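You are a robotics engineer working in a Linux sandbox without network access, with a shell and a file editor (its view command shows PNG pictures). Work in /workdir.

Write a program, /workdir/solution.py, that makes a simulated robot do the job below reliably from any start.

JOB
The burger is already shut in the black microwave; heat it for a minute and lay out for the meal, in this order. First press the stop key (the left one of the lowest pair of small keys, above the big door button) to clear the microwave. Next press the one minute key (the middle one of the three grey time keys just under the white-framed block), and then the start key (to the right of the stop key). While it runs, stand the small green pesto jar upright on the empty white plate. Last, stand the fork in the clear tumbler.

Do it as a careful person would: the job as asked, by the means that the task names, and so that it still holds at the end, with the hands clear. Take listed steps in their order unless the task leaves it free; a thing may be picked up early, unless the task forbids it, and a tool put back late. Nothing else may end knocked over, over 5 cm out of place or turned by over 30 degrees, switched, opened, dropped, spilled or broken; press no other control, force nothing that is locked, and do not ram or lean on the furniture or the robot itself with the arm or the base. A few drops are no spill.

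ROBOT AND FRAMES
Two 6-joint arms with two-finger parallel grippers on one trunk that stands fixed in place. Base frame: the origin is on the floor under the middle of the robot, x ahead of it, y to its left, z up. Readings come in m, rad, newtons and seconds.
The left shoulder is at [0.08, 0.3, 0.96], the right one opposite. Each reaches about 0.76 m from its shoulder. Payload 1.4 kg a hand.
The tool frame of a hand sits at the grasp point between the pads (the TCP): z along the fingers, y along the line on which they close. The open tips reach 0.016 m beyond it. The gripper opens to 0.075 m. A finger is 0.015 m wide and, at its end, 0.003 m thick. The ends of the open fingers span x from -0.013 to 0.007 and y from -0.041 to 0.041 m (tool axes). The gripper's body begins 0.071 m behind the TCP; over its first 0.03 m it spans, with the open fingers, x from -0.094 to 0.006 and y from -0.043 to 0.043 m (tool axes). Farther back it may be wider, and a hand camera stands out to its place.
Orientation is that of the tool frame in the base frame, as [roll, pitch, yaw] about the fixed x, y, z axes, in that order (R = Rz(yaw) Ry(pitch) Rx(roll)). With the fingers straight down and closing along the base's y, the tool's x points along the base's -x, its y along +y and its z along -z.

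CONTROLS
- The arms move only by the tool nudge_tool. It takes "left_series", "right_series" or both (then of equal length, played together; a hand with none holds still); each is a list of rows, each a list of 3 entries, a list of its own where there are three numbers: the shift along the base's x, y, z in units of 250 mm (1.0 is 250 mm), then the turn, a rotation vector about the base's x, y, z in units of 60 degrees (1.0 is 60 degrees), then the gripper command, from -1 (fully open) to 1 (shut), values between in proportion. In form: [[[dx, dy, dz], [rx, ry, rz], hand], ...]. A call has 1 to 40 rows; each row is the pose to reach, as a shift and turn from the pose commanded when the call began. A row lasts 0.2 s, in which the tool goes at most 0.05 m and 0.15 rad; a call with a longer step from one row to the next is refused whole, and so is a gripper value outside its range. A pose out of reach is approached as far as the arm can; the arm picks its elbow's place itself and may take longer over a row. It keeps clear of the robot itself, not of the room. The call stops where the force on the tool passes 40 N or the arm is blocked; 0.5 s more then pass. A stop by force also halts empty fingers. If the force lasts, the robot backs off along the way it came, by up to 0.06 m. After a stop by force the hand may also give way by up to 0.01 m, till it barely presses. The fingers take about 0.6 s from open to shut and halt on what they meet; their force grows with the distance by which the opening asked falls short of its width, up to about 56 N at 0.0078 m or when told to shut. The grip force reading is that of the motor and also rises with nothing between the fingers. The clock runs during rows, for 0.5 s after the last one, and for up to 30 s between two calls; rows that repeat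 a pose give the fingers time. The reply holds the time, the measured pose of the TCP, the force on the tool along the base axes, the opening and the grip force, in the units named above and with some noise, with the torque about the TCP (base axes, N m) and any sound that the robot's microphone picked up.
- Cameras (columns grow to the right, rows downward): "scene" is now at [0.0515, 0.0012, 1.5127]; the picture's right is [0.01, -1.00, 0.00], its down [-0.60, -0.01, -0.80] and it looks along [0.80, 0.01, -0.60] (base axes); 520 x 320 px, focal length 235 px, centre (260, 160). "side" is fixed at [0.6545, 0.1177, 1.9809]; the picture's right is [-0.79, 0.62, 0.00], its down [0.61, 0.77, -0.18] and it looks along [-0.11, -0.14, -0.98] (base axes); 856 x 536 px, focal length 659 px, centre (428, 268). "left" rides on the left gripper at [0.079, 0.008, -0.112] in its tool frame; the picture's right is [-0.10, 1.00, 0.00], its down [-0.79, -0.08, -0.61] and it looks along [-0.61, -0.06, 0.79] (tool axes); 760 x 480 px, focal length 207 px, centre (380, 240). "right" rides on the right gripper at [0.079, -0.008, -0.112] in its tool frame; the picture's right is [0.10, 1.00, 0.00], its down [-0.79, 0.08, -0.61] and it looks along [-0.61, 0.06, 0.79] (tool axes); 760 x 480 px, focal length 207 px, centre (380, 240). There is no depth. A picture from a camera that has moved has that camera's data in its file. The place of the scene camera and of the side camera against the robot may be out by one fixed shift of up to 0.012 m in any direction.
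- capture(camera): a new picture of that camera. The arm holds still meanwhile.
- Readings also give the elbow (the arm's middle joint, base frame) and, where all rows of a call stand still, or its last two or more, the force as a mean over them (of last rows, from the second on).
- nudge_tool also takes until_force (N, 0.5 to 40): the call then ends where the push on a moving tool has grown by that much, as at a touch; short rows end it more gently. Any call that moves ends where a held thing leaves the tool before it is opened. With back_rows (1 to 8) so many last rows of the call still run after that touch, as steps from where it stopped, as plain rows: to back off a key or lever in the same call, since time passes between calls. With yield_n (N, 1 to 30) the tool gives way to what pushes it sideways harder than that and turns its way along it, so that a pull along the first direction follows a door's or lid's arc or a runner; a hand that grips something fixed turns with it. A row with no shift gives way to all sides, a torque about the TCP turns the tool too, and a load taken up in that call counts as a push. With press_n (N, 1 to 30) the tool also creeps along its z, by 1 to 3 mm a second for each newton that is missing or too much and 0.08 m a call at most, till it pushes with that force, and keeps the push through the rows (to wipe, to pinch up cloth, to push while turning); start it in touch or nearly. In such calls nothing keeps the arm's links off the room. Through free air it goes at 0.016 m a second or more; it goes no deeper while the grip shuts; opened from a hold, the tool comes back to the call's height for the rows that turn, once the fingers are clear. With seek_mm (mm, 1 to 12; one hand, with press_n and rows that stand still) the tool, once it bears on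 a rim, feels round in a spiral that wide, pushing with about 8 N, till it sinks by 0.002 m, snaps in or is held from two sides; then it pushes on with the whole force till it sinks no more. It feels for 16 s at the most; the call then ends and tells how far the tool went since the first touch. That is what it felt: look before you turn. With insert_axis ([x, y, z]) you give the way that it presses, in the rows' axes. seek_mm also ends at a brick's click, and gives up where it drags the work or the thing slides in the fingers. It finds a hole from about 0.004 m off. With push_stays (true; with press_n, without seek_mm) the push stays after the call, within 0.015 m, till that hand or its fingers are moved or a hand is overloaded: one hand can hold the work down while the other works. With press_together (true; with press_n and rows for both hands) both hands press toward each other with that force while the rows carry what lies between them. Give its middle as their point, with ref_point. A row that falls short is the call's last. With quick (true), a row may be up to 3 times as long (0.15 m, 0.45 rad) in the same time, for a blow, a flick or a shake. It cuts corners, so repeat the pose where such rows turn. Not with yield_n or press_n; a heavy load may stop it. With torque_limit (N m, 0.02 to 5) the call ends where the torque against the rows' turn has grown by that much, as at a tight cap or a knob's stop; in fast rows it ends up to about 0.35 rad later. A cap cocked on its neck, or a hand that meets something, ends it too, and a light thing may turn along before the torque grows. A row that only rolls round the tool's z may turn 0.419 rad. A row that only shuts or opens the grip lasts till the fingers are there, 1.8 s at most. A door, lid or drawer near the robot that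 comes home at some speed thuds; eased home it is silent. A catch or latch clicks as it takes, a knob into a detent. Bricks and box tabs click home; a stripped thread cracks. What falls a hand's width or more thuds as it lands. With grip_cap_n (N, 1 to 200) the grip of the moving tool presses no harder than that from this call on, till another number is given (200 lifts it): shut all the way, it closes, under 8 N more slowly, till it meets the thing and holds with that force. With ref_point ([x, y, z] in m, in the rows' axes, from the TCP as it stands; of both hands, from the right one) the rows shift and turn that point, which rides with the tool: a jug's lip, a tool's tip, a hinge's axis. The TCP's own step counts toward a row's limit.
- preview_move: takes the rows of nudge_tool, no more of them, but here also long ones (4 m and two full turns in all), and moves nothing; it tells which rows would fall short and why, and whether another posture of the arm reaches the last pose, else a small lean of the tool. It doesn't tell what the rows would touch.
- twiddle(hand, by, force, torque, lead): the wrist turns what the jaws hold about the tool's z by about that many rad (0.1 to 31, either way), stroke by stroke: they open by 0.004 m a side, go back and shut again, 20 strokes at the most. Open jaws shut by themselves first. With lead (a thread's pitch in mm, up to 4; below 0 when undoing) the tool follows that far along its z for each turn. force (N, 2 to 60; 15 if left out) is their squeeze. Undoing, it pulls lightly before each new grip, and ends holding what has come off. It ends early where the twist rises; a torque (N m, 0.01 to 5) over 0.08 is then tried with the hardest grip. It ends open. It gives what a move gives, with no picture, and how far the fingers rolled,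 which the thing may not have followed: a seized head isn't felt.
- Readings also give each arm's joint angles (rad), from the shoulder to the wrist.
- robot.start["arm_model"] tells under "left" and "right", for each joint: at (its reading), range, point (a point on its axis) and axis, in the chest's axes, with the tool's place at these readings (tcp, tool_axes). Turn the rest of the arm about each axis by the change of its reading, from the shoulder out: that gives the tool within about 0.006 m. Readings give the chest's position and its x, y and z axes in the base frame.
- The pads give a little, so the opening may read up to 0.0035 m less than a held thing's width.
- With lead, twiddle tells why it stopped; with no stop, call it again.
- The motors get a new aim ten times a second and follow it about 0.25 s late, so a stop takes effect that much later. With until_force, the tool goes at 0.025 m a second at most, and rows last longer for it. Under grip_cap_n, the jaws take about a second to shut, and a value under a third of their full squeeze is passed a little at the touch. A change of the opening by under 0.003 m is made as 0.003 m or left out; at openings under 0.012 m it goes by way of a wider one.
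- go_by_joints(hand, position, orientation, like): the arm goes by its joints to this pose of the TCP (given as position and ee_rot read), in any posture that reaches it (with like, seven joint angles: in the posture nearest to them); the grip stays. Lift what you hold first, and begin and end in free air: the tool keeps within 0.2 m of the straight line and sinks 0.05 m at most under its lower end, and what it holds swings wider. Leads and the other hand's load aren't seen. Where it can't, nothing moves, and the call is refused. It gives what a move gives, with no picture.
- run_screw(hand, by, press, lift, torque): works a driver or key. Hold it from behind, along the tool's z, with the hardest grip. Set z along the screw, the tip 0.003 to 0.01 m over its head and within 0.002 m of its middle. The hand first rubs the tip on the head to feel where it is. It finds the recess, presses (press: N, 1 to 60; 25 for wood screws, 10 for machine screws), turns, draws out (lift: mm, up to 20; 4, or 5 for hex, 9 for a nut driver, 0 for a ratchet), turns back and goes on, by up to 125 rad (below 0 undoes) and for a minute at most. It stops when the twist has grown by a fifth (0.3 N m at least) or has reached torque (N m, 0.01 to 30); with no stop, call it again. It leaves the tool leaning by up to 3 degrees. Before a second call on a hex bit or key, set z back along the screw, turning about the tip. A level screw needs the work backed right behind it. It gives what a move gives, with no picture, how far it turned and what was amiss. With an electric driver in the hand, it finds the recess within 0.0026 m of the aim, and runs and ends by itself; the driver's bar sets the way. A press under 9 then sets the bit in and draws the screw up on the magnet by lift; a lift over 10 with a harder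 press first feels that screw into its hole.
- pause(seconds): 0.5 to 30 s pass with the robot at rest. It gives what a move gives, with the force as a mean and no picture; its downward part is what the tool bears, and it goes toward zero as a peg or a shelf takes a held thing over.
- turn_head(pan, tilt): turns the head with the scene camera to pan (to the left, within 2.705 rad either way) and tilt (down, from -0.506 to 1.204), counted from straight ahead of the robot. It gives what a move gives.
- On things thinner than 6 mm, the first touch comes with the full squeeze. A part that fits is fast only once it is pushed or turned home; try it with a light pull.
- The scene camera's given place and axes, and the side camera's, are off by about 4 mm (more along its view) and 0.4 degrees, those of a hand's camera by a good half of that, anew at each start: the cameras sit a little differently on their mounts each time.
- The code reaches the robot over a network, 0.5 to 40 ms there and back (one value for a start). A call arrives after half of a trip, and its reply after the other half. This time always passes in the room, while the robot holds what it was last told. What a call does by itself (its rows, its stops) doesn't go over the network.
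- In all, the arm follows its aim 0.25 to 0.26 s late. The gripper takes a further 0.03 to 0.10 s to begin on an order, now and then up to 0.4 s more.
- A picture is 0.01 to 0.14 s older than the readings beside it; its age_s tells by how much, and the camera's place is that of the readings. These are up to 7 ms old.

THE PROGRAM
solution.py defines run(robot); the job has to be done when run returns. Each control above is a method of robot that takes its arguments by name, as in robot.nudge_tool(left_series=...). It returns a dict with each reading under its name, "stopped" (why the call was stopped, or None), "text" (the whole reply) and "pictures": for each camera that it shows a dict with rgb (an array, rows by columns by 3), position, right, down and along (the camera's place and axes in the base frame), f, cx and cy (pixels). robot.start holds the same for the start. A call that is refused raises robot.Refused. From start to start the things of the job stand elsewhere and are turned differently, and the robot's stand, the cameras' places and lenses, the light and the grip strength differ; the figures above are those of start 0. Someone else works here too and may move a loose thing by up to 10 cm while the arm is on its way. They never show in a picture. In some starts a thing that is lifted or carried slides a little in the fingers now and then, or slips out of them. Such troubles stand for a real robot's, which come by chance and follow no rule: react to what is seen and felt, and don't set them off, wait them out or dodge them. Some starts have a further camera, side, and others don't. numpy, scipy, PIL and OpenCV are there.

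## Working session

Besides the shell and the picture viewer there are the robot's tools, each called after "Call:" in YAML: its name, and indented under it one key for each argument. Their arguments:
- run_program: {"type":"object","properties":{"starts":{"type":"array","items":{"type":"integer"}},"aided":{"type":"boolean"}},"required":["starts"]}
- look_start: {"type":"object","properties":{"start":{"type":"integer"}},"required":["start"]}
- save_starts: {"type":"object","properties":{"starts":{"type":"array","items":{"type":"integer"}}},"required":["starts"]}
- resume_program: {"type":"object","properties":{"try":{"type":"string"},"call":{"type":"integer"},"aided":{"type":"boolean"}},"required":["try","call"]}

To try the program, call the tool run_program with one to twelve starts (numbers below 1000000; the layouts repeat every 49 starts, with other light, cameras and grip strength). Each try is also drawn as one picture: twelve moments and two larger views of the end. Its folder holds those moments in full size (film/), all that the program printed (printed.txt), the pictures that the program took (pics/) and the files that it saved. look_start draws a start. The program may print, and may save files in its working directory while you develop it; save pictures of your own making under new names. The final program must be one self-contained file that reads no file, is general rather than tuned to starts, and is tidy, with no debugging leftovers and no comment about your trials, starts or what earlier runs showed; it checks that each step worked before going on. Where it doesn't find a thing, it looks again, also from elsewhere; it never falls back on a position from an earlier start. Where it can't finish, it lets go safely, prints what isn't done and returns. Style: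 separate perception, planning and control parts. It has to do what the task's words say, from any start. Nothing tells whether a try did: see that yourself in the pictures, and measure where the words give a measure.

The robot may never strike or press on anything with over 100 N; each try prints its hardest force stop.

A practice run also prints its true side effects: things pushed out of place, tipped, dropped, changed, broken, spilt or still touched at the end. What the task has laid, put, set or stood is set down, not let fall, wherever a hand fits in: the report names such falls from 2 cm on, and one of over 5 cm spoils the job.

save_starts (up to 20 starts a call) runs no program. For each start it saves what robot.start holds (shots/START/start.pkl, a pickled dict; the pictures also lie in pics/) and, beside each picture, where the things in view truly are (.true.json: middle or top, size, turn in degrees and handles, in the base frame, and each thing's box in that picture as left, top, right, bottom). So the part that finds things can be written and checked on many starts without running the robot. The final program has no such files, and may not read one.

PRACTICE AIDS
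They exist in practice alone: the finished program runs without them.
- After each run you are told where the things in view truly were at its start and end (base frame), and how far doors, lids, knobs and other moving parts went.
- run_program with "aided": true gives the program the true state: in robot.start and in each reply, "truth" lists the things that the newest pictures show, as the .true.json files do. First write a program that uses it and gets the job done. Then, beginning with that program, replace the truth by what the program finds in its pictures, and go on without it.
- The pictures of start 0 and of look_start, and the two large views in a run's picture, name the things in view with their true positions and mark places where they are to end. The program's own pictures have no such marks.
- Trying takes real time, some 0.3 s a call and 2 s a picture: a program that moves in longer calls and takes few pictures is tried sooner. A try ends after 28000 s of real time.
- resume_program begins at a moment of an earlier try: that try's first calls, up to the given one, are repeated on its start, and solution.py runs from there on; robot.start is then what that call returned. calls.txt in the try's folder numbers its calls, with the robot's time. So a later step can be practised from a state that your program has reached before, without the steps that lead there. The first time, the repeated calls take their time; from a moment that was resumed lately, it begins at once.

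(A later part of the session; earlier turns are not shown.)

Call:
run_program:
  starts: [183,232,214,200915,200950,426,346,316]
  aided: true

```text
start 183: the program ran to its end; ended at 286 s after 223 calls; force stops 0; side effects: none; picture: runs/039_start183/film.png
truly, at the start (base frame, m): stop key middle [0.804, -0.289, 0.976], slid to -0.0 (shut 0.0, open 0.001); one min key middle [0.798, -0.309, 1.046], slid to -0.0 (shut 0.0, open 0.001); start key middle [0.793, -0.327, 0.977], slid to -0.0 (shut 0.0, open 0.001); green pesto jar middle [0.59, -0.265, 0.943], turned -171.0 degrees; side plate middle [0.472, 0.023, 0.91], turned 5.0 degrees; fork middle [0.426, 0.257, 0.911], turned 152.0 degrees; tumbler middle [0.591, 0.223, 0.946], turned -177.0 degrees; lid middle [0.59, -0.265, 0.983], turned -171.0 degrees; top drawer middle [0.592, 0.467, 0.779], slid to 0.0 (shut 0.0, open 0.475); second drawer middle [0.592, 0.467, 0.635], slid to 0.0 (shut 0.0, open 0.475); right cupboard door middle [0.394, -0.135, 0.51], turned to 0.0 degrees (shut 0.0, open 108.0); pasta bag middle [0.714, -0.409, 0.962], turned -180.0 degrees
truly, at the end (base frame, m): stop key middle [0.804, -0.289, 0.976], slid to -0.0 (shut 0.0, open 0.001); one min key middle [0.798, -0.309, 1.046], slid to -0.0 (shut 0.0, open 0.001); start key middle [0.793, -0.327, 0.977], slid to -0.0 (shut 0.0, open 0.001); green pesto jar middle [0.474, 0.026, 0.949], turned -135.0 degrees; side plate middle [0.472, 0.023, 0.91], turned 5.0 degrees; fork middle [0.399, 0.267, 0.911], turned 156.0 degrees; tumbler middle [0.591, 0.223, 0.946], turned -177.0 degrees; lid middle [0.474, 0.026, 0.989], turned -135.0 degrees
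truly, parts that move: stop key slides from 0 (shut) to 1 (open) mm: -0 at the start, -0 to -0 on the way, -0 at the end; one min key slides from 0 (shut) to 1 (open) mm: -0 at the start, -0 to -0 on the way, -0 at the end; start key slides from 0 (shut) to 1 (open) mm: -0 at the start, -0 to -0 on the way, -0 at the end; top drawer slides from 0 (shut) to 475 (open) mm: 0 at the start, 0 to 0 on the way, 0 at the end; second drawer slides from 0 (shut) to 475 (open) mm: 0 at the start, 0 to 0 on the way, 0 at the end; right cupboard door turns from 0 (shut) to 108 (open) degrees: 0 at the start, 0 to 0 on the way, 0 at the end; thaw by weight key slides from 0 (shut) to 1 (open) mm: -0 at the start, -0 to -0 on the way, -0 at the end; pizza key slides from 0 (shut) to 1 (open) mm: -0 at the start, -0 to -0 on the way, -0 at the end
Setback: a move was cut short: stopped in row 1 (left hand): the held thing left the tool; the commanded pose 
Setback: a move was cut short: stopped in row 4 (left hand): the held thing left the tool; the commanded pose 
Setback: the fork is not to be seen.
Setback: the fork is not to be seen.
Setback: the fork is not to be seen.
Not done: standing the fork in the tumbler, waiting for the microwave (the fork is not to be seen).

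start 232: the program ran to its end; ended at 163 s after 173 calls; force stops 0; side effects: none; picture: runs/039_start232/film.png
truly, at the start (base frame, m): stop key middle [0.804, -0.289, 0.976], slid to -0.0 (shut 0.0, open 0.001); one min key middle [0.798, -0.309, 1.046], slid to -0.0 (shut 0.0, open 0.001); start key middle [0.793, -0.327, 0.977], slid to -0.0 (shut 0.0, open 0.001); green pesto jar middle [0.59, -0.265, 0.943], turned -171.0 degrees; side plate middle [0.472, 0.023, 0.91], turned 5.0 degrees; fork middle [0.426, 0.257, 0.911], turned 152.0 degrees; tumbler middle [0.591, 0.223, 0.946], turned -177.0 degrees; lid middle [0.59, -0.265, 0.983], turned -171.0 degrees; top drawer middle [0.592, 0.467, 0.779], slid to 0.0 (shut 0.0, open 0.475); second drawer middle [0.592, 0.467, 0.635], slid to 0.0 (shut 0.0, open 0.475); right cupboard door middle [0.394, -0.135, 0.51], turned to 0.0 degrees (shut 0.0, open 108.0); pasta bag middle [0.714, -0.409, 0.962], turned -180.0 degrees
truly, at the end (base frame, m): stop key middle [0.804, -0.289, 0.976], slid to -0.0 (shut 0.0, open 0.001); one min key middle [0.798, -0.309, 1.046], slid to -0.0 (shut 0.0, open 0.001); start key middle [0.793, -0.327, 0.977], slid to -0.0 (shut 0.0, open 0.001); green pesto jar middle [0.474, 0.029, 0.949], turned -136.0 degrees; side plate middle [0.472, 0.023, 0.91], turned 5.0 degrees; fork middle [0.619, 0.224, 0.99], turned -175.0 degrees; tumbler middle [0.588, 0.221, 0.946], turned -177.0 degrees
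truly, parts that move: stop key slides from 0 (shut) to 1 (open) mm: -0 at the start, -0 to -0 on the way, -0 at the end; one min key slides from 0 (shut) to 1 (open) mm: -0 at the start, -0 to -0 on the way, -0 at the end; start key slides from 0 (shut) to 1 (open) mm: -0 at the start, -0 to -0 on the way, -0 at the end; top drawer slides from 0 (shut) to 475 (open) mm: 0 at the start, 0 to 0 on the way, 0 at the end; second drawer slides from 0 (shut) to 475 (open) mm: 0 at the start, 0 to 0 on the way, 0 at the end; right cupboard door turns from 0 (shut) to 108 (open) degrees: 0 at the start, 0 to 0 on the way, 0 at the end; thaw by weight key slides from 0 (shut) to 1 (open) mm: -0 at the start, -0 to -0 on the way, -0 at the end; pizza key slides from 0 (shut) to 1 (open) mm: -0 at the start, -0 to -0 on the way, -0 at the end
Done.

start 214: the program ran to its end; ended at 121 s after 125 calls; force stops 0; side effects: none; picture: runs/039_start214/film.png
truly, at the start (base frame, m): stop key middle [0.804, -0.389, 0.976], slid to -0.0 (shut 0.0, open 0.001); start key middle [0.793, -0.427, 0.977], slid to -0.0 (shut 0.0, open 0.001); green pesto jar middle [0.599, -0.292, 0.943], turned -55.0 degrees; side plate middle [0.452, -0.055, 0.91], turned 4.0 degrees; fork middle [0.465, 0.192, 0.911], turned 112.0 degrees; tumbler middle [0.59, 0.11, 0.946], turned -90.0 degrees; lid middle [0.599, -0.292, 0.983], turned -55.0 degrees; top drawer middle [0.592, 0.367, 0.779], slid to 0.0 (shut 0.0, open 0.475); second drawer middle [0.592, 0.367, 0.635], slid to 0.0 (shut 0.0, open 0.475); right cupboard door middle [0.394, -0.235, 0.51], turned to 0.0 degrees (shut 0.0, open 108.0)
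truly, at the end (base frame, m): stop key middle [0.804, -0.389, 0.976], slid to -0.0 (shut 0.0, open 0.001); one min key middle [0.798, -0.409, 1.046], slid to -0.0 (shut 0.0, open 0.001); start key middle [0.793, -0.427, 0.977], slid to -0.0 (shut 0.0, open 0.001); green pesto jar middle [0.456, -0.052, 0.949], turned -22.0 degrees; side plate middle [0.452, -0.055, 0.91], turned 4.0 degrees; fork middle [0.619, 0.102, 0.99], turned 162.0 degrees; tumbler middle [0.589, 0.111, 0.946], turned -90.0 degrees; lid middle [0.456, -0.052, 0.989], turned -22.0 degrees
truly, parts that move: stop key slides from 0 (shut) to 1 (open) mm: -0 at the start, -0 to -0 on the way, -0 at the end; start key slides from 0 (shut) to 1 (open) mm: -0 at the start, -0 to -0 on the way, -0 at the end; top drawer slides from 0 (shut) to 475 (open) mm: 0 at the start, 0 to 0 on the way, 0 at the end; second drawer slides from 0 (shut) to 475 (open) mm: 0 at the start, 0 to 0 on the way, 0 at the end; right cupboard door turns from 0 (shut) to 108 (open) degrees: 0 at the start, 0 to 0 on the way, 0 at the end; one min key slides from 0 (shut) to 1 (open) mm: -0 at the start, -0 to -0 on the way, -0 at the end; pizza key slides from 0 (shut) to 1 (open) mm: -0 at the start, -0 to -0 on the way, -0 at the end; ready meal key slides from 0 (shut) to 1 (open) mm: -0 at the start, -0 to -0 on the way, -0 at the end
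Done.

start 200915: the program ran to its end; ended at 119 s after 125 calls; force stops 0; side effects: none; picture: runs/039_start200915/film.png
truly, at the start (base frame, m): stop key middle [0.804, -0.289, 0.976], slid to -0.0 (shut 0.0, open 0.001); one min key middle [0.798, -0.309, 1.046], slid to -0.0 (shut 0.0, open 0.001); start key middle [0.793, -0.327, 0.977], slid to -0.0 (shut 0.0, open 0.001); green pesto jar middle [0.45, -0.123, 0.943], turned -154.0 degrees; side plate middle [0.583, 0.045, 0.91], turned -175.0 degrees; fork middle [0.543, 0.292, 0.911], turned -172.0 degrees; tumbler middle [0.59, 0.21, 0.946], turned -90.0 degrees; lid middle [0.45, -0.123, 0.983], turned -154.0 degrees; top drawer middle [0.592, 0.467, 0.779], slid to 0.0 (shut 0.0, open 0.475); second drawer middle [0.592, 0.467, 0.635], slid to 0.0 (shut 0.0, open 0.475); right cupboard door middle [0.394, -0.135, 0.51], turned to 0.0 degrees (shut 0.0, open 108.0); pasta bag middle [0.714, -0.409, 0.962], turned -180.0 degrees
truly, at the end (base frame, m): stop key middle [0.804, -0.289, 0.976], slid to -0.0 (shut 0.0, open 0.001); one min key middle [0.798, -0.309, 1.046], slid to -0.0 (shut 0.0, open 0.001); start key middle [0.793, -0.327, 0.977], slid to -0.0 (shut 0.0, open 0.001); green pesto jar middle [0.595, 0.047, 0.949], turned -129.0 degrees; side plate middle [0.583, 0.045, 0.91], turned -175.0 degrees; fork middle [0.621, 0.204, 0.99], turned 169.0 degrees; tumbler middle [0.591, 0.211, 0.946], turned -91.0 degrees
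truly, parts that move: stop key slides from 0 (shut) to 1 (open) mm: -0 at the start, -0 to -0 on the way, -0 at the end; one min key slides from 0 (shut) to 1 (open) mm: -0 at the start, -0 to -0 on the way, -0 at the end; start key slides from 0 (shut) to 1 (open) mm: -0 at the start, -0 to -0 on the way, -0 at the end; top drawer slides from 0 (shut) to 475 (open) mm: 0 at the start, 0 to 0 on the way, 0 at the end; second drawer slides from 0 (shut) to 475 (open) mm: 0 at the start, 0 to 0 on the way, 0 at the end; right cupboard door turns from 0 (shut) to 108 (open) degrees: 0 at the start, 0 to 0 on the way, 0 at the end; thaw by weight key slides from 0 (shut) to 1 (open) mm: -0 at the start, -0 to -0 on the way, -0 at the end; pizza key slides from 0 (shut) to 1 (open) mm: -0 at the start, -0 to -0 on the way, -0 at the end
Done.

start 200950: the program ran to its end; ended at 109 s after 119 calls; force stops 0; side effects: none; picture: runs/039_start200950/film.png
truly, at the start (base frame, m): stop key middle [0.804, -0.289, 0.976], slid to -0.0 (shut 0.0, open 0.001); one min key middle [0.798, -0.309, 1.046], slid to -0.0 (shut 0.0, open 0.001); start key middle [0.793, -0.327, 0.977], slid to -0.0 (shut 0.0, open 0.001); green pesto jar middle [0.505, -0.189, 0.943], turned 100.0 degrees; side plate middle [0.49, -0.005, 0.91], turned -94.0 degrees; fork middle [0.579, 0.196, 0.911], turned -165.0 degrees; tumbler middle [0.497, 0.311, 0.946], turned 93.0 degrees; lid middle [0.505, -0.189, 0.983], turned 100.0 degrees; top drawer middle [0.592, 0.467, 0.779], slid to 0.0 (shut 0.0, open 0.475); second drawer middle [0.592, 0.467, 0.635], slid to 0.0 (shut 0.0, open 0.475); right cupboard door middle [0.394, -0.135, 0.51], turned to 0.0 degrees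 (shut 0.0, open 108.0); pasta bag middle [0.714, -0.409, 0.962], turned -180.0 degrees
truly, at the end (base frame, m): stop key middle [0.804, -0.289, 0.976], slid to -0.0 (shut 0.0, open 0.001); one min key middle [0.798, -0.309, 1.046], slid to -0.0 (shut 0.0, open 0.001); start key middle [0.793, -0.327, 0.977], slid to -0.0 (shut 0.0, open 0.001); green pesto jar middle [0.496, 0.004, 0.949], turned 120.0 degrees; side plate middle [0.49, -0.005, 0.91], turned -94.0 degrees; fork middle [0.522, 0.311, 0.99], turned -174.0 degrees; tumbler middle [0.491, 0.308, 0.946], turned 92.0 degrees
truly, parts that move: stop key slides from 0 (shut) to 1 (open) mm: -0 at the start, -0 to -0 on the way, -0 at the end; one min key slides from 0 (shut) to 1 (open) mm: -0 at the start, -0 to -0 on the way, -0 at the end; start key slides from 0 (shut) to 1 (open) mm: -0 at the start, -0 to -0 on the way, -0 at the end; top drawer slides from 0 (shut) to 475 (open) mm: 0 at the start, 0 to 0 on the way, 0 at the end; second drawer slides from 0 (shut) to 475 (open) mm: 0 at the start, 0 to 0 on the way, 0 at the end; right cupboard door turns from 0 (shut) to 108 (open) degrees: 0 at the start, 0 to 0 on the way, 0 at the end; thaw by weight key slides from 0 (shut) to 1 (open) mm: -0 at the start, -0 to -0 on the way, -0 at the end; pizza key slides from 0 (shut) to 1 (open) mm: -0 at the start, -0 to -0 on the way, -0 at the end
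Done.

start 426: the program ran to its end; ended at 124 s after 126 calls; force stops 0; side effects: none; picture: runs/039_start426/film.png
truly, at the start (base frame, m): stop key middle [0.804, -0.289, 0.976], slid to -0.0 (shut 0.0, open 0.001); one min key middle [0.798, -0.309, 1.046], slid to -0.0 (shut 0.0, open 0.001); start key middle [0.793, -0.327, 0.977], slid to -0.0 (shut 0.0, open 0.001); green pesto jar middle [0.401, -0.198, 0.943], turned -38.0 degrees; side plate middle [0.473, 0.029, 0.91], turned 165.0 degrees; fork middle [0.48, 0.329, 0.911], turned -31.0 degrees; tumbler middle [0.59, 0.21, 0.946], turned -90.0 degrees; lid middle [0.401, -0.198, 0.983], turned -38.0 degrees; top drawer middle [0.592, 0.467, 0.779], slid to 0.0 (shut 0.0, open 0.475); second drawer middle [0.592, 0.467, 0.635], slid to 0.0 (shut 0.0, open 0.475); right cupboard door middle [0.394, -0.135, 0.51], turned to 0.0 degrees (shut 0.0, open 108.0); pasta bag middle [0.714, -0.409, 0.962], turned -180.0 degrees
truly, at the end (base frame, m): stop key middle [0.804, -0.289, 0.976], slid to -0.0 (shut 0.0, open 0.001); one min key middle [0.798, -0.309, 1.046], slid to -0.0 (shut 0.0, open 0.001); start key middle [0.793, -0.327, 0.977], slid to -0.0 (shut 0.0, open 0.001); green pesto jar middle [0.476, 0.032, 0.949], turned -15.0 degrees; side plate middle [0.473, 0.029, 0.91], turned 165.0 degrees; fork middle [0.619, 0.204, 0.988], turned -10.0 degrees; tumbler middle [0.59, 0.21, 0.946], turned -90.0 degrees
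truly, parts that move: stop key slides from 0 (shut) to 1 (open) mm: -0 at the start, -0 to -0 on the way, -0 at the end; one min key slides from 0 (shut) to 1 (open) mm: -0 at the start, -0 to -0 on the way, -0 at the end; start key slides from 0 (shut) to 1 (open) mm: -0 at the start, -0 to -0 on the way, -0 at the end; top drawer slides from 0 (shut) to 475 (open) mm: 0 at the start, 0 to 0 on the way, 0 at the end; second drawer slides from 0 (shut) to 475 (open) mm: 0 at the start, 0 to 0 on the way, 0 at the end; right cupboard door turns from 0 (shut) to 108 (open) degrees: 0 at the start, 0 to 0 on the way, 0 at the end; thaw by weight key slides from 0 (shut) to 1 (open) mm: -0 at the start, -0 to -0 on the way, -0 at the end; pizza key slides from 0 (shut) to 1 (open) mm: -0 at the start, -0 to -0 on the way, -0 at the end
Done.

start 346: the program ran to its end; ended at 115 s after 118 calls; force stops 0; side effects: none; picture: runs/039_start346/film.png
truly, at the start (base frame, m): stop key middle [0.804, -0.339, 0.976], slid to -0.0 (shut 0.0, open 0.001); one min key middle [0.798, -0.359, 1.046], slid to -0.0 (shut 0.0, open 0.001); start key middle [0.793, -0.377, 0.977], slid to -0.0 (shut 0.0, open 0.001); green pesto jar middle [0.415, -0.231, 0.943], turned 31.0 degrees; side plate middle [0.461, -0.024, 0.91], turned -176.0 degrees; fork middle [0.445, 0.298, 0.911], turned -132.0 degrees; tumbler middle [0.609, 0.206, 0.946], turned -84.0 degrees; lid middle [0.415, -0.231, 0.983], turned 30.0 degrees; top drawer middle [0.592, 0.417, 0.779], slid to 0.0 (shut 0.0, open 0.475); second drawer middle [0.592, 0.417, 0.635], slid to 0.0 (shut 0.0, open 0.475); right cupboard door middle [0.394, -0.185, 0.51], turned to 0.0 degrees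 (shut 0.0, open 108.0); pasta bag middle [0.714, -0.459, 0.962], turned -180.0 degrees
truly, at the end (base frame, m): stop key middle [0.804, -0.339, 0.976], slid to -0.0 (shut 0.0, open 0.001); one min key middle [0.798, -0.359, 1.046], slid to -0.0 (shut 0.0, open 0.001); start key middle [0.793, -0.377, 0.977], slid to -0.0 (shut 0.0, open 0.001); green pesto jar middle [0.467, -0.022, 0.949], turned 56.0 degrees; side plate middle [0.461, -0.024, 0.91], turned -176.0 degrees; fork middle [0.64, 0.202, 0.99], turned 173.0 degrees; tumbler middle [0.609, 0.206, 0.946], turned -84.0 degrees; lid middle [0.467, -0.022, 0.989], turned 56.0 degrees
truly, parts that move: stop key slides from 0 (shut) to 1 (open) mm: -0 at the start, -0 to -0 on the way, -0 at the end; one min key slides from 0 (shut) to 1 (open) mm: -0 at the start, -0 to -0 on the way, -0 at the end; start key slides from 0 (shut) to 1 (open) mm: -0 at the start, -0 to -0 on the way, -0 at the end; top drawer slides from 0 (shut) to 475 (open) mm: 0 at the start, 0 to 0 on the way, 0 at the end; second drawer slides from 0 (shut) to 475 (open) mm: 0 at the start, 0 to 0 on the way, 0 at the end; right cupboard door turns from 0 (shut) to 108 (open) degrees: 0 at the start, 0 to 0 on the way, 0 at the end; thaw by weight key slides from 0 (shut) to 1 (open) mm: -0 at the start, -0 to -0 on the way, -0 at the end; pizza key slides from 0 (shut) to 1 (open) mm: -0 at the start, -0 to -0 on the way, -0 at the end
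Done.

start 316: the program ran to its end; ended at 112 s after 119 calls; force stops 0; side effects: none; picture: runs/039_start316/film.png
truly, at the start (base frame, m): stop key middle [0.804, -0.389, 0.976], slid to -0.0 (shut 0.0, open 0.001); one min key middle [0.798, -0.409, 1.046], slid to -0.0 (shut 0.0, open 0.001); start key middle [0.793, -0.427, 0.977], slid to -0.0 (shut 0.0, open 0.001); green pesto jar middle [0.475, -0.273, 0.943], turned -21.0 degrees; side plate middle [0.532, -0.083, 0.91], turned 0.0 degrees; fork middle [0.433, 0.118, 0.911], turned 137.0 degrees; tumbler middle [0.59, 0.11, 0.946], turned -90.0 degrees; lid middle [0.475, -0.273, 0.983], turned -21.0 degrees; top drawer middle [0.592, 0.367, 0.779], slid to 0.0 (shut 0.0, open 0.475); second drawer middle [0.592, 0.367, 0.635], slid to 0.0 (shut 0.0, open 0.475); right cupboard door middle [0.394, -0.235, 0.51], turned to 0.0 degrees (shut 0.0, open 108.0)
truly, at the end (base frame, m): stop key middle [0.804, -0.389, 0.976], slid to -0.0 (shut 0.0, open 0.001); one min key middle [0.798, -0.409, 1.046], slid to -0.0 (shut 0.0, open 0.001); start key middle [0.793, -0.427, 0.977], slid to -0.0 (shut 0.0, open 0.001); green pesto jar middle [0.535, -0.081, 0.949], turned -1.0 degrees; side plate middle [0.532, -0.083, 0.91], turned 0.0 degrees; fork middle [0.62, 0.1, 0.99], turned 162.0 degrees; tumbler middle [0.59, 0.11, 0.946], turned -90.0 degrees; lid middle [0.535, -0.081, 0.989], turned -1.0 degrees
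truly, parts that move: stop key slides from 0 (shut) to 1 (open) mm: -0 at the start, -0 to -0 on the way, -0 at the end; one min key slides from 0 (shut) to 1 (open) mm: -0 at the start, -0 to -0 on the way, -0 at the end; start key slides from 0 (shut) to 1 (open) mm: -0 at the start, -0 to -0 on the way, -0 at the end; top drawer slides from 0 (shut) to 475 (open) mm: 0 at the start, 0 to 0 on the way, 0 at the end; second drawer slides from 0 (shut) to 475 (open) mm: 0 at the start, 0 to 0 on the way, 0 at the end; right cupboard door turns from 0 (shut) to 108 (open) degrees: 0 at the start, 0 to 0 on the way, 0 at the end; pizza key slides from 0 (shut) to 1 (open) mm: -0 at the start, -0 to -0 on the way, -0 at the end; thaw by weight key slides from 0 (shut) to 1 (open) mm: -0 at the start, -0 to -0 on the way, -0 at the end
Done.
```

```bash
cd /workdir && grep -h "find_round left tumbler" runs/039_*/log.txt | cut -c1-80 | tr '\n' ';'; echo; n=$(grep -n -m1 "fork" runs/039_start183/log.txt | cut -d: -f1); grep -n "" runs/039_start183/log.txt | sed -n "118,250p" | grep -v "take_fork/lower\|find_round scene" | cut -c1-150
```

```text
   #49 find_round left tumbler 0.67 (591 213 900) err(1 3);   #53 find_round left tumbler 0.60 (590 212 898) err(0 2);   #46 find_round left tumbler 0.75 (491 311 894) err(-6 -0);   #50 find_round left tumbler 0.66 (486 306 894) err(-7 -3);   #48 find_round left tumbler 0.61 (593 114 893) err(3 4);   #52 find_round left tumbler 0.61 (592 116 894) err(2 6);   #67 find_round left tumbler 0.65 (586 223 894) err(-5 0);   #71 find_round left tumbler 0.63 (581 221 894) err(-10 -2);   #44 find_round left tumbler 0.44 (590 112 897) err(0 2);   #48 find_round left tumbler 0.47 (589 111 897) err(-1 1);   #44 find_round left tumbler 0.66 (613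 208 887) err(4 2);   #48 find_round left tumbler 0.61 (612 212 887) err(3 6);   #50 find_round left tumbler 0.50 (589 211 910) err(-1 1);   #54 find_round left tumbler 0.47 (587 211 910) err(-3 1);
118:   #59 plan_fork_grip ForkGrip(tines_down=True, tilt=20, lean=0)
119:116.4 take_fork/travel L n5 d(42.2 -1.6 -99.8) p(400.4 264.3 1013.4) F(1 -1 2) w32 lag3
120:   #60 track_fork left fork 0.85 (430 257 897) h147 err(4 0) -5
121:   #60 find_fork left fork 0.45 (423 262 900) h147 err(-3 5) -5
122:   #60 track_fork left fork 0.86 (426 262 898) h147 err(-0 5) -5
123:120.0 take_fork/steer L n4 d(18.0 0.1 -58.6) p(415.5 262.4 952.1) F(-7 2 -3) w32 lag0
124:   #61 track_fork left fork 0.90 (431 257 897) h148 err(5 0) -4
125:   #61 find_fork left fork 0.44 (446 287 897) h345 err(20 30) -167
126:   #61 track_fork left fork 0.54 (446 287 897) h345 err(20 30) -167
127:123.4 take_fork/steer L n3 d(34.1 -17.3 -19.7) p(446.1 246.0 932.8) F(-5 2 -1) w32 lag1
128:   #62 track_fork left fork 0.85 (432 258 897) h147 err(6 1) -5
129:   #62 find_fork left fork 0.58 (436 255 892) h147 err(10 -2) -5
130:   #62 track_fork left fork 0.84 (432 258 897) h147 err(6 1) -5
131:127.0 take_fork/steer L n1 d(7.4 -2.6 -9.3) p(456.7 243.5 926.3) F(-2 0 0) w32 lag3
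136:131.2 grip/set_fingers L n2 d(0.0 0.0 0.0) p(463.0 242.0 914.4) F(2 1 7) w9 lag15
137:132.5 stand_fork/take_fork L n4 d(-12.7 8.0 50.9) p(443.2 248.8 943.6) F(-2 -1 -2) w2 lag-6 in(41 -5 16) tilt4/p71
138:133.5 place_fork/travel L n8 d(96.9 84.1 165.2) p(443.5 248.7 948.5) F(1 -0 0) w0 lag-167 in(44 -5 24) tilt0/p70 stopped in row 1 (left hand): the
139:   TRUE fork (413 262 911) yaw 152.0 tilt 0 [0.9, 0.922]
140:PRINT Setback: a move was cut short: stopped in row 1 (left hand): the held thing left the tool; the commanded pose is now the measured one.
141:134.4 release/set_fingers L n2 d(0.0 0.0 0.0) p(443.5 248.7 948.5) F(-0 0 -0) w0 lag0
142:135.6 withdraw/steer L n3 d(-16.9 11.1 56.5) p(426.9 259.6 999.9) F(-2 -1 -4) w0 lag-5
143:138.9 withdraw/park L n14 d(-266.6 320.2 145.0) p(159.8 580.1 1149.5) F(2 -1 -0) w0 lag-0
145:   #64 find_fork scene fork 0.60 (448 238 900) h158E err(35 -24) 6
146:143.2 search/travel L n11 d(213.0 -330.3 -39.6) p(374.5 255.0 1112.1) F(-5 3 -8) w32 lag2
147:   #65 find_fork left fork 0.67 (435 257 896) h149 err(22 -5) -3
148:   #65 plan_fork_grip ForkGrip(tines_down=True, tilt=20, lean=0)
149:147.7 take_fork/travel L n5 d(26.2 18.1 -100.2) p(400.9 268.8 1012.9) F(2 0 2) w32 lag3
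150:   #66 track_fork left fork 0.75 (427 260 893) h148 err(14 -2) -4
151:   #66 find_fork left fork 0.46 (429 260 890) h147 err(16 -2) -5
152:   #66 track_fork left fork 0.77 (426 260 893) h148 err(13 -2) -4
153:153.4 take_fork/steer L n4 d(15.0 -1.8 -62.3) p(413.1 268.7 948.9) F(-3 0 -0) w32 lag1
154:   #67 track_fork left fork 0.80 (421 260 894) h147 err(8 -2) -5
155:   #67 find_fork left fork 0.47 (489 216 900) h324E err(76 -46) 172
156:   #67 track_fork left fork 0.66 (490 215 898) h324E err(77 -47) 172
157:157.9 take_fork/steer L n2 d(27.1 -21.5 -19.2) p(437.5 246.9 929.5) F(-6 2 -1) w32 lag1
158:   #68 track_fork left fork 0.85 (422 261 894) h147 err(9 -1) -5
159:   #68 find_fork left fork 0.53 (438 251 895) h500E err(25 -11) -12
160:   #68 track_fork left fork 0.71 (434 254 891) h507 err(21 -8) -5
161:163.4 take_fork/steer L n1 d(6.0 0.4 -8.8) p(446.2 246.7 923.0) F(1 0 2) w32 lag3
166:167.6 grip/set_fingers L n2 d(0.0 0.0 0.0) p(449.5 246.4 914.3) F(0 1 9) w9 lag18
167:169.1 stand_fork/take_fork L n4 d(-11.8 7.5 51.1) p(436.5 251.4 942.7) F(0 -1 -2) w0 lag-4 in(49 -8 16) tilt3/p70 stopped in row 4 (left hand): th
168:PRINT Setback: a move was cut short: stopped in row 4 (left hand): the held thing left the tool; the commanded pose is now the measured one.
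169:170.0 release/set_fingers L n2 d(0.0 0.0 0.0) p(436.4 251.0 942.5) F(0 -0 -0) w0 lag-0
170:171.2 withdraw/steer L n3 d(-16.9 10.7 56.6) p(421.7 262.1 993.6) F(2 -2 -0) w0 lag-6
171:174.5 withdraw/park L n14 d(-259.6 317.9 150.7) p(157.5 579.8 1148.4) F(3 1 4) w0 lag-2
173:   #70 find_fork scene fork 0.62 (450 242 900) h163E err(52 -25) 7
174:179.0 search/travel L n11 d(214.9 -327.0 -39.6) p(372.9 254.0 1111.8) F(-5 2 -7) w32 lag1
175:   #71 find_fork left fork 0.61 (441 254 894) h153 err(43 -13) -3
176:   #71 plan_fork_grip ForkGrip(tines_down=True, tilt=20, lean=0)
177:183.5 take_fork/travel L n4 d(29.3 11.3 -102.2) p(404.8 264.6 1009.8) F(-4 1 -2) w32 lag2
178:   #72 track_fork left fork 0.69 (439 254 892) h153 err(41 -13) -3
179:   #72 find_fork left fork 0.46 (391 275 904) h512 err(-7 8) -4
180:   #72 track_fork left fork 0.87 (399 273 901) h512 err(1 6) -4
181:188.8 search/travel L n4 d(-38.9 -1.0 102.2) p(366.1 262.1 1112.6) F(-3 1 -3) w32 lag2
182:   #73 find_fork left fork 0.64 (450 260 893) h155 err(52 -7) -1
183:   #73 plan_fork_grip ForkGrip(tines_down=True, tilt=20, lean=0)
184:193.0 take_fork/travel L n4 d(47.7 6.1 -103.1) p(414.9 266.7 1013.5) F(-4 -1 -0) w32 lag6
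185:   #74 track_fork left fork 0.62 (451 257 895) h341E err(53 -10) -175
186:   #74 find_fork left fork 0.48 (407 269 894) h512 err(9 2) -4
187:   #74 track_fork left fork 0.83 (408 269 893) h512 err(10 2) -4
188:197.9 search/travel L n4 d(-38.8 -1.4 103.1) p(374.8 269.4 1109.6) F(-6 4 -6) w32 lag-1
189:   #75 find_fork left fork 0.61 (438 254 894) h153 err(40 -13) -3
190:   #75 plan_fork_grip ForkGrip(tines_down=True, tilt=20, lean=0)
191:202.2 take_fork/travel L n4 d(27.1 -4.1 -101.7) p(400.8 262.8 1010.6) F(2 -1 3) w32 lag2
192:   #76 track_fork left fork 0.67 (435 252 893) h153 err(37 -15) -3
193:   #76 find_fork left fork 0.43 (400 273 899) h512 err(2 6) -4
194:   #76 track_fork left fork 0.88 (401 274 898) h513 err(3 7) -3
195:PRINT Setback: the fork is not to be seen.
196:206.7 release/set_fingers L n2 d(0.0 0.0 0.0) p(400.7 262.9 1010.3) F(0 -0 2) w32 lag2
197:207.8 withdraw/steer L n3 d(-29.8 10.6 51.0) p(372.7 274.5 1054.8) F(0 -1 -2) w32 lag-5
198:210.7 withdraw/park L n12 d(-211.5 305.5 90.3) p(159.6 578.7 1146.0) F(1 -0 -4) w32 lag-4
200:   #78 find_fork scene fork 0.61 (450 242 900) h163E err(52 -25) 7
201:214.8 search/travel L n11 d(214.9 -327.1 -39.6) p(372.6 252.8 1112.0) F(-6 2 -7) w32 lag2
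202:   #79 find_fork left fork 0.63 (450 254 893) h159E err(52 -13) 3
203:   #79 plan_fork_grip ForkGrip(tines_down=True, tilt=25, lean=0)
204:218.5 take_fork/travel L n5 d(27.0 13.9 -112.5) p(400.1 265.4 999.5) F(-2 1 0) w32 lag2
205:   #80 track_fork left fork 0.68 (435 255 890) h153 err(37 -12) -3
206:   #80 find_fork left fork 0.48 (409 270 893) h512 err(11 3) -4
207:   #80 track_fork left fork 0.83 (409 269 893) h512 err(11 2) -4
208:223.3 search/travel L n5 d(-27.2 -3.9 112.5) p(372.8 263.5 1110.1) F(-5 1 -6) w32 lag-0
209:   #81 find_fork left fork 0.64 (485 239 892) h156E err(87 -28) 0
210:226.0 search/travel L n1 d(34.8 -13.3 0.0) p(408.2 250.5 1107.0) F(-2 1 -4) w32 lag-3
211:   #82 find_fork left fork 0.58 (457 241 894) h150E err(59 -26) -6
212:   #82 plan_fork_grip ForkGrip(tines_down=True, tilt=30, lean=0)
213:229.9 take_fork/travel L n6 d(-1.8 11.7 -114.7) p(405.6 261.5 997.6) F(0 -1 2) w32 lag2
214:   #83 track_fork left fork 0.65 (456 250 892) h339E err(58 -17) -177
215:   #83 find_fork left fork 0.33 (514 278 899) h193E err(116 11) 37
216:   #83 track_fork left fork 0.46 (513 277 900) h193E err(115 10) 37
217:235.3 search/travel L n6 d(-25.6 -9.3 114.7) p(379.1 257.4 1108.3) F(-2 1 -3) w32 lag-2
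218:   #84 find_fork left fork 0.60 (455 252 892) h155 err(57 -15) -1
219:   #84 plan_fork_grip ForkGrip(tines_down=True, tilt=25, lean=0)
220:239.2 take_fork/travel L n5 d(31.7 11.4 -107.2) p(411.7 263.8 1003.3) F(-5 -0 -3) w32 lag0
221:   #85 track_fork left fork 0.63 (458 252 894) h339E err(60 -15) -177
222:   #85 find_fork left fork 0.42 (401 275 897) h513 err(3 8) -3
223:   #85 track_fork left fork 0.88 (401 275 898) h513 err(3 8) -3
224:PRINT Setback: the fork is not to be seen.
225:244.5 release/set_fingers L n2 d(0.0 0.0 0.0) p(411.7 264.0 1003.1) F(-1 -1 2) w32 lag-0
226:245.7 withdraw/steer L n3 d(-33.8 11.8 48.1) p(380.8 275.3 1045.5) F(0 -2 -3) w32 lag-6
227:248.6 withdraw/park L n12 d(-220.0 304.8 98.7) p(162.6 578.6 1147.1) F(1 2 2) w32 lag-3
229:   #87 find_fork scene fork 0.62 (450 242 900) h163E err(52 -25) 7
230:253.0 search/travel L n11 d(214.9 -327.0 -39.6) p(375.3 250.2 1111.8) F(-2 1 -2) w32 lag1
231:   #88 find_fork left fork 0.61 (448 252 893) h154 err(50 -15) -2
232:   #88 plan_fork_grip ForkGrip(tines_down=True, tilt=25, lean=0)
233:258.1 take_fork/travel L n5 d(32.4 11.3 -106.4) p(409.1 260.5 1008.5) F(2 0 2) w32 lag5
234:   #89 track_fork left fork 0.63 (454 248 894) h338E err(56 -19) -178
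235:   #89 find_fork left fork 0.45 (397 276 901) h512 err(-1 9) -4
236:   #89 track_fork left fork 0.87 (398 275 899) h512 err(0 8) -4
237:263.7 search/travel L n5 d(-34.8 -2.8 106.4) p(372.9 261.3 1110.1) F(-3 2 -4) w32 lag-0
238:   #90 find_fork left fork 0.60 (434 254 896) h153 err(36 -13) -3
239:   #90 plan_fork_grip ForkGrip(tines_down=True, tilt=20, lean=0)
240:268.1 take_fork/travel L n4 d(24.6 2.7 -99.8) p(395.6 263.5 1014.9) F(-3 -2 -2) w32 lag4
241:   #91 track_fork left fork 0.72 (434 256 893) h153 err(36 -11) -3
242:   #91 find_fork left fork 0.46 (396 274 901) h512 err(-2 7) -4
243:   #91 track_fork left fork 0.88 (400 273 900) h513 err(2 6) -3
244:273.4 search/travel L n4 d(-38.9 -0.8 99.8) p(357.5 263.3 1111.0) F(-2 2 -3) w32 lag1
245:   #92 find_fork left fork 0.60 (444 257 892) h155 err(46 -10) -1
246:   #92 plan_fork_grip ForkGrip(tines_down=True, tilt=20, lean=0)
247:277.3 take_fork/travel L n4 d(49.0 2.6 -103.7) p(408.7 266.5 1011.2) F(1 -1 3) w32 lag5
248:   #93 track_fork left fork 0.65 (449 248 893) h339E err(51 -19) -177
249:   #93 find_fork left fork 0.45 (388 272 902) h520E err(-10 5) 4
250:   #93 track_fork left fork 0.86 (395 274 900) h512 err(-3 7) -4
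```

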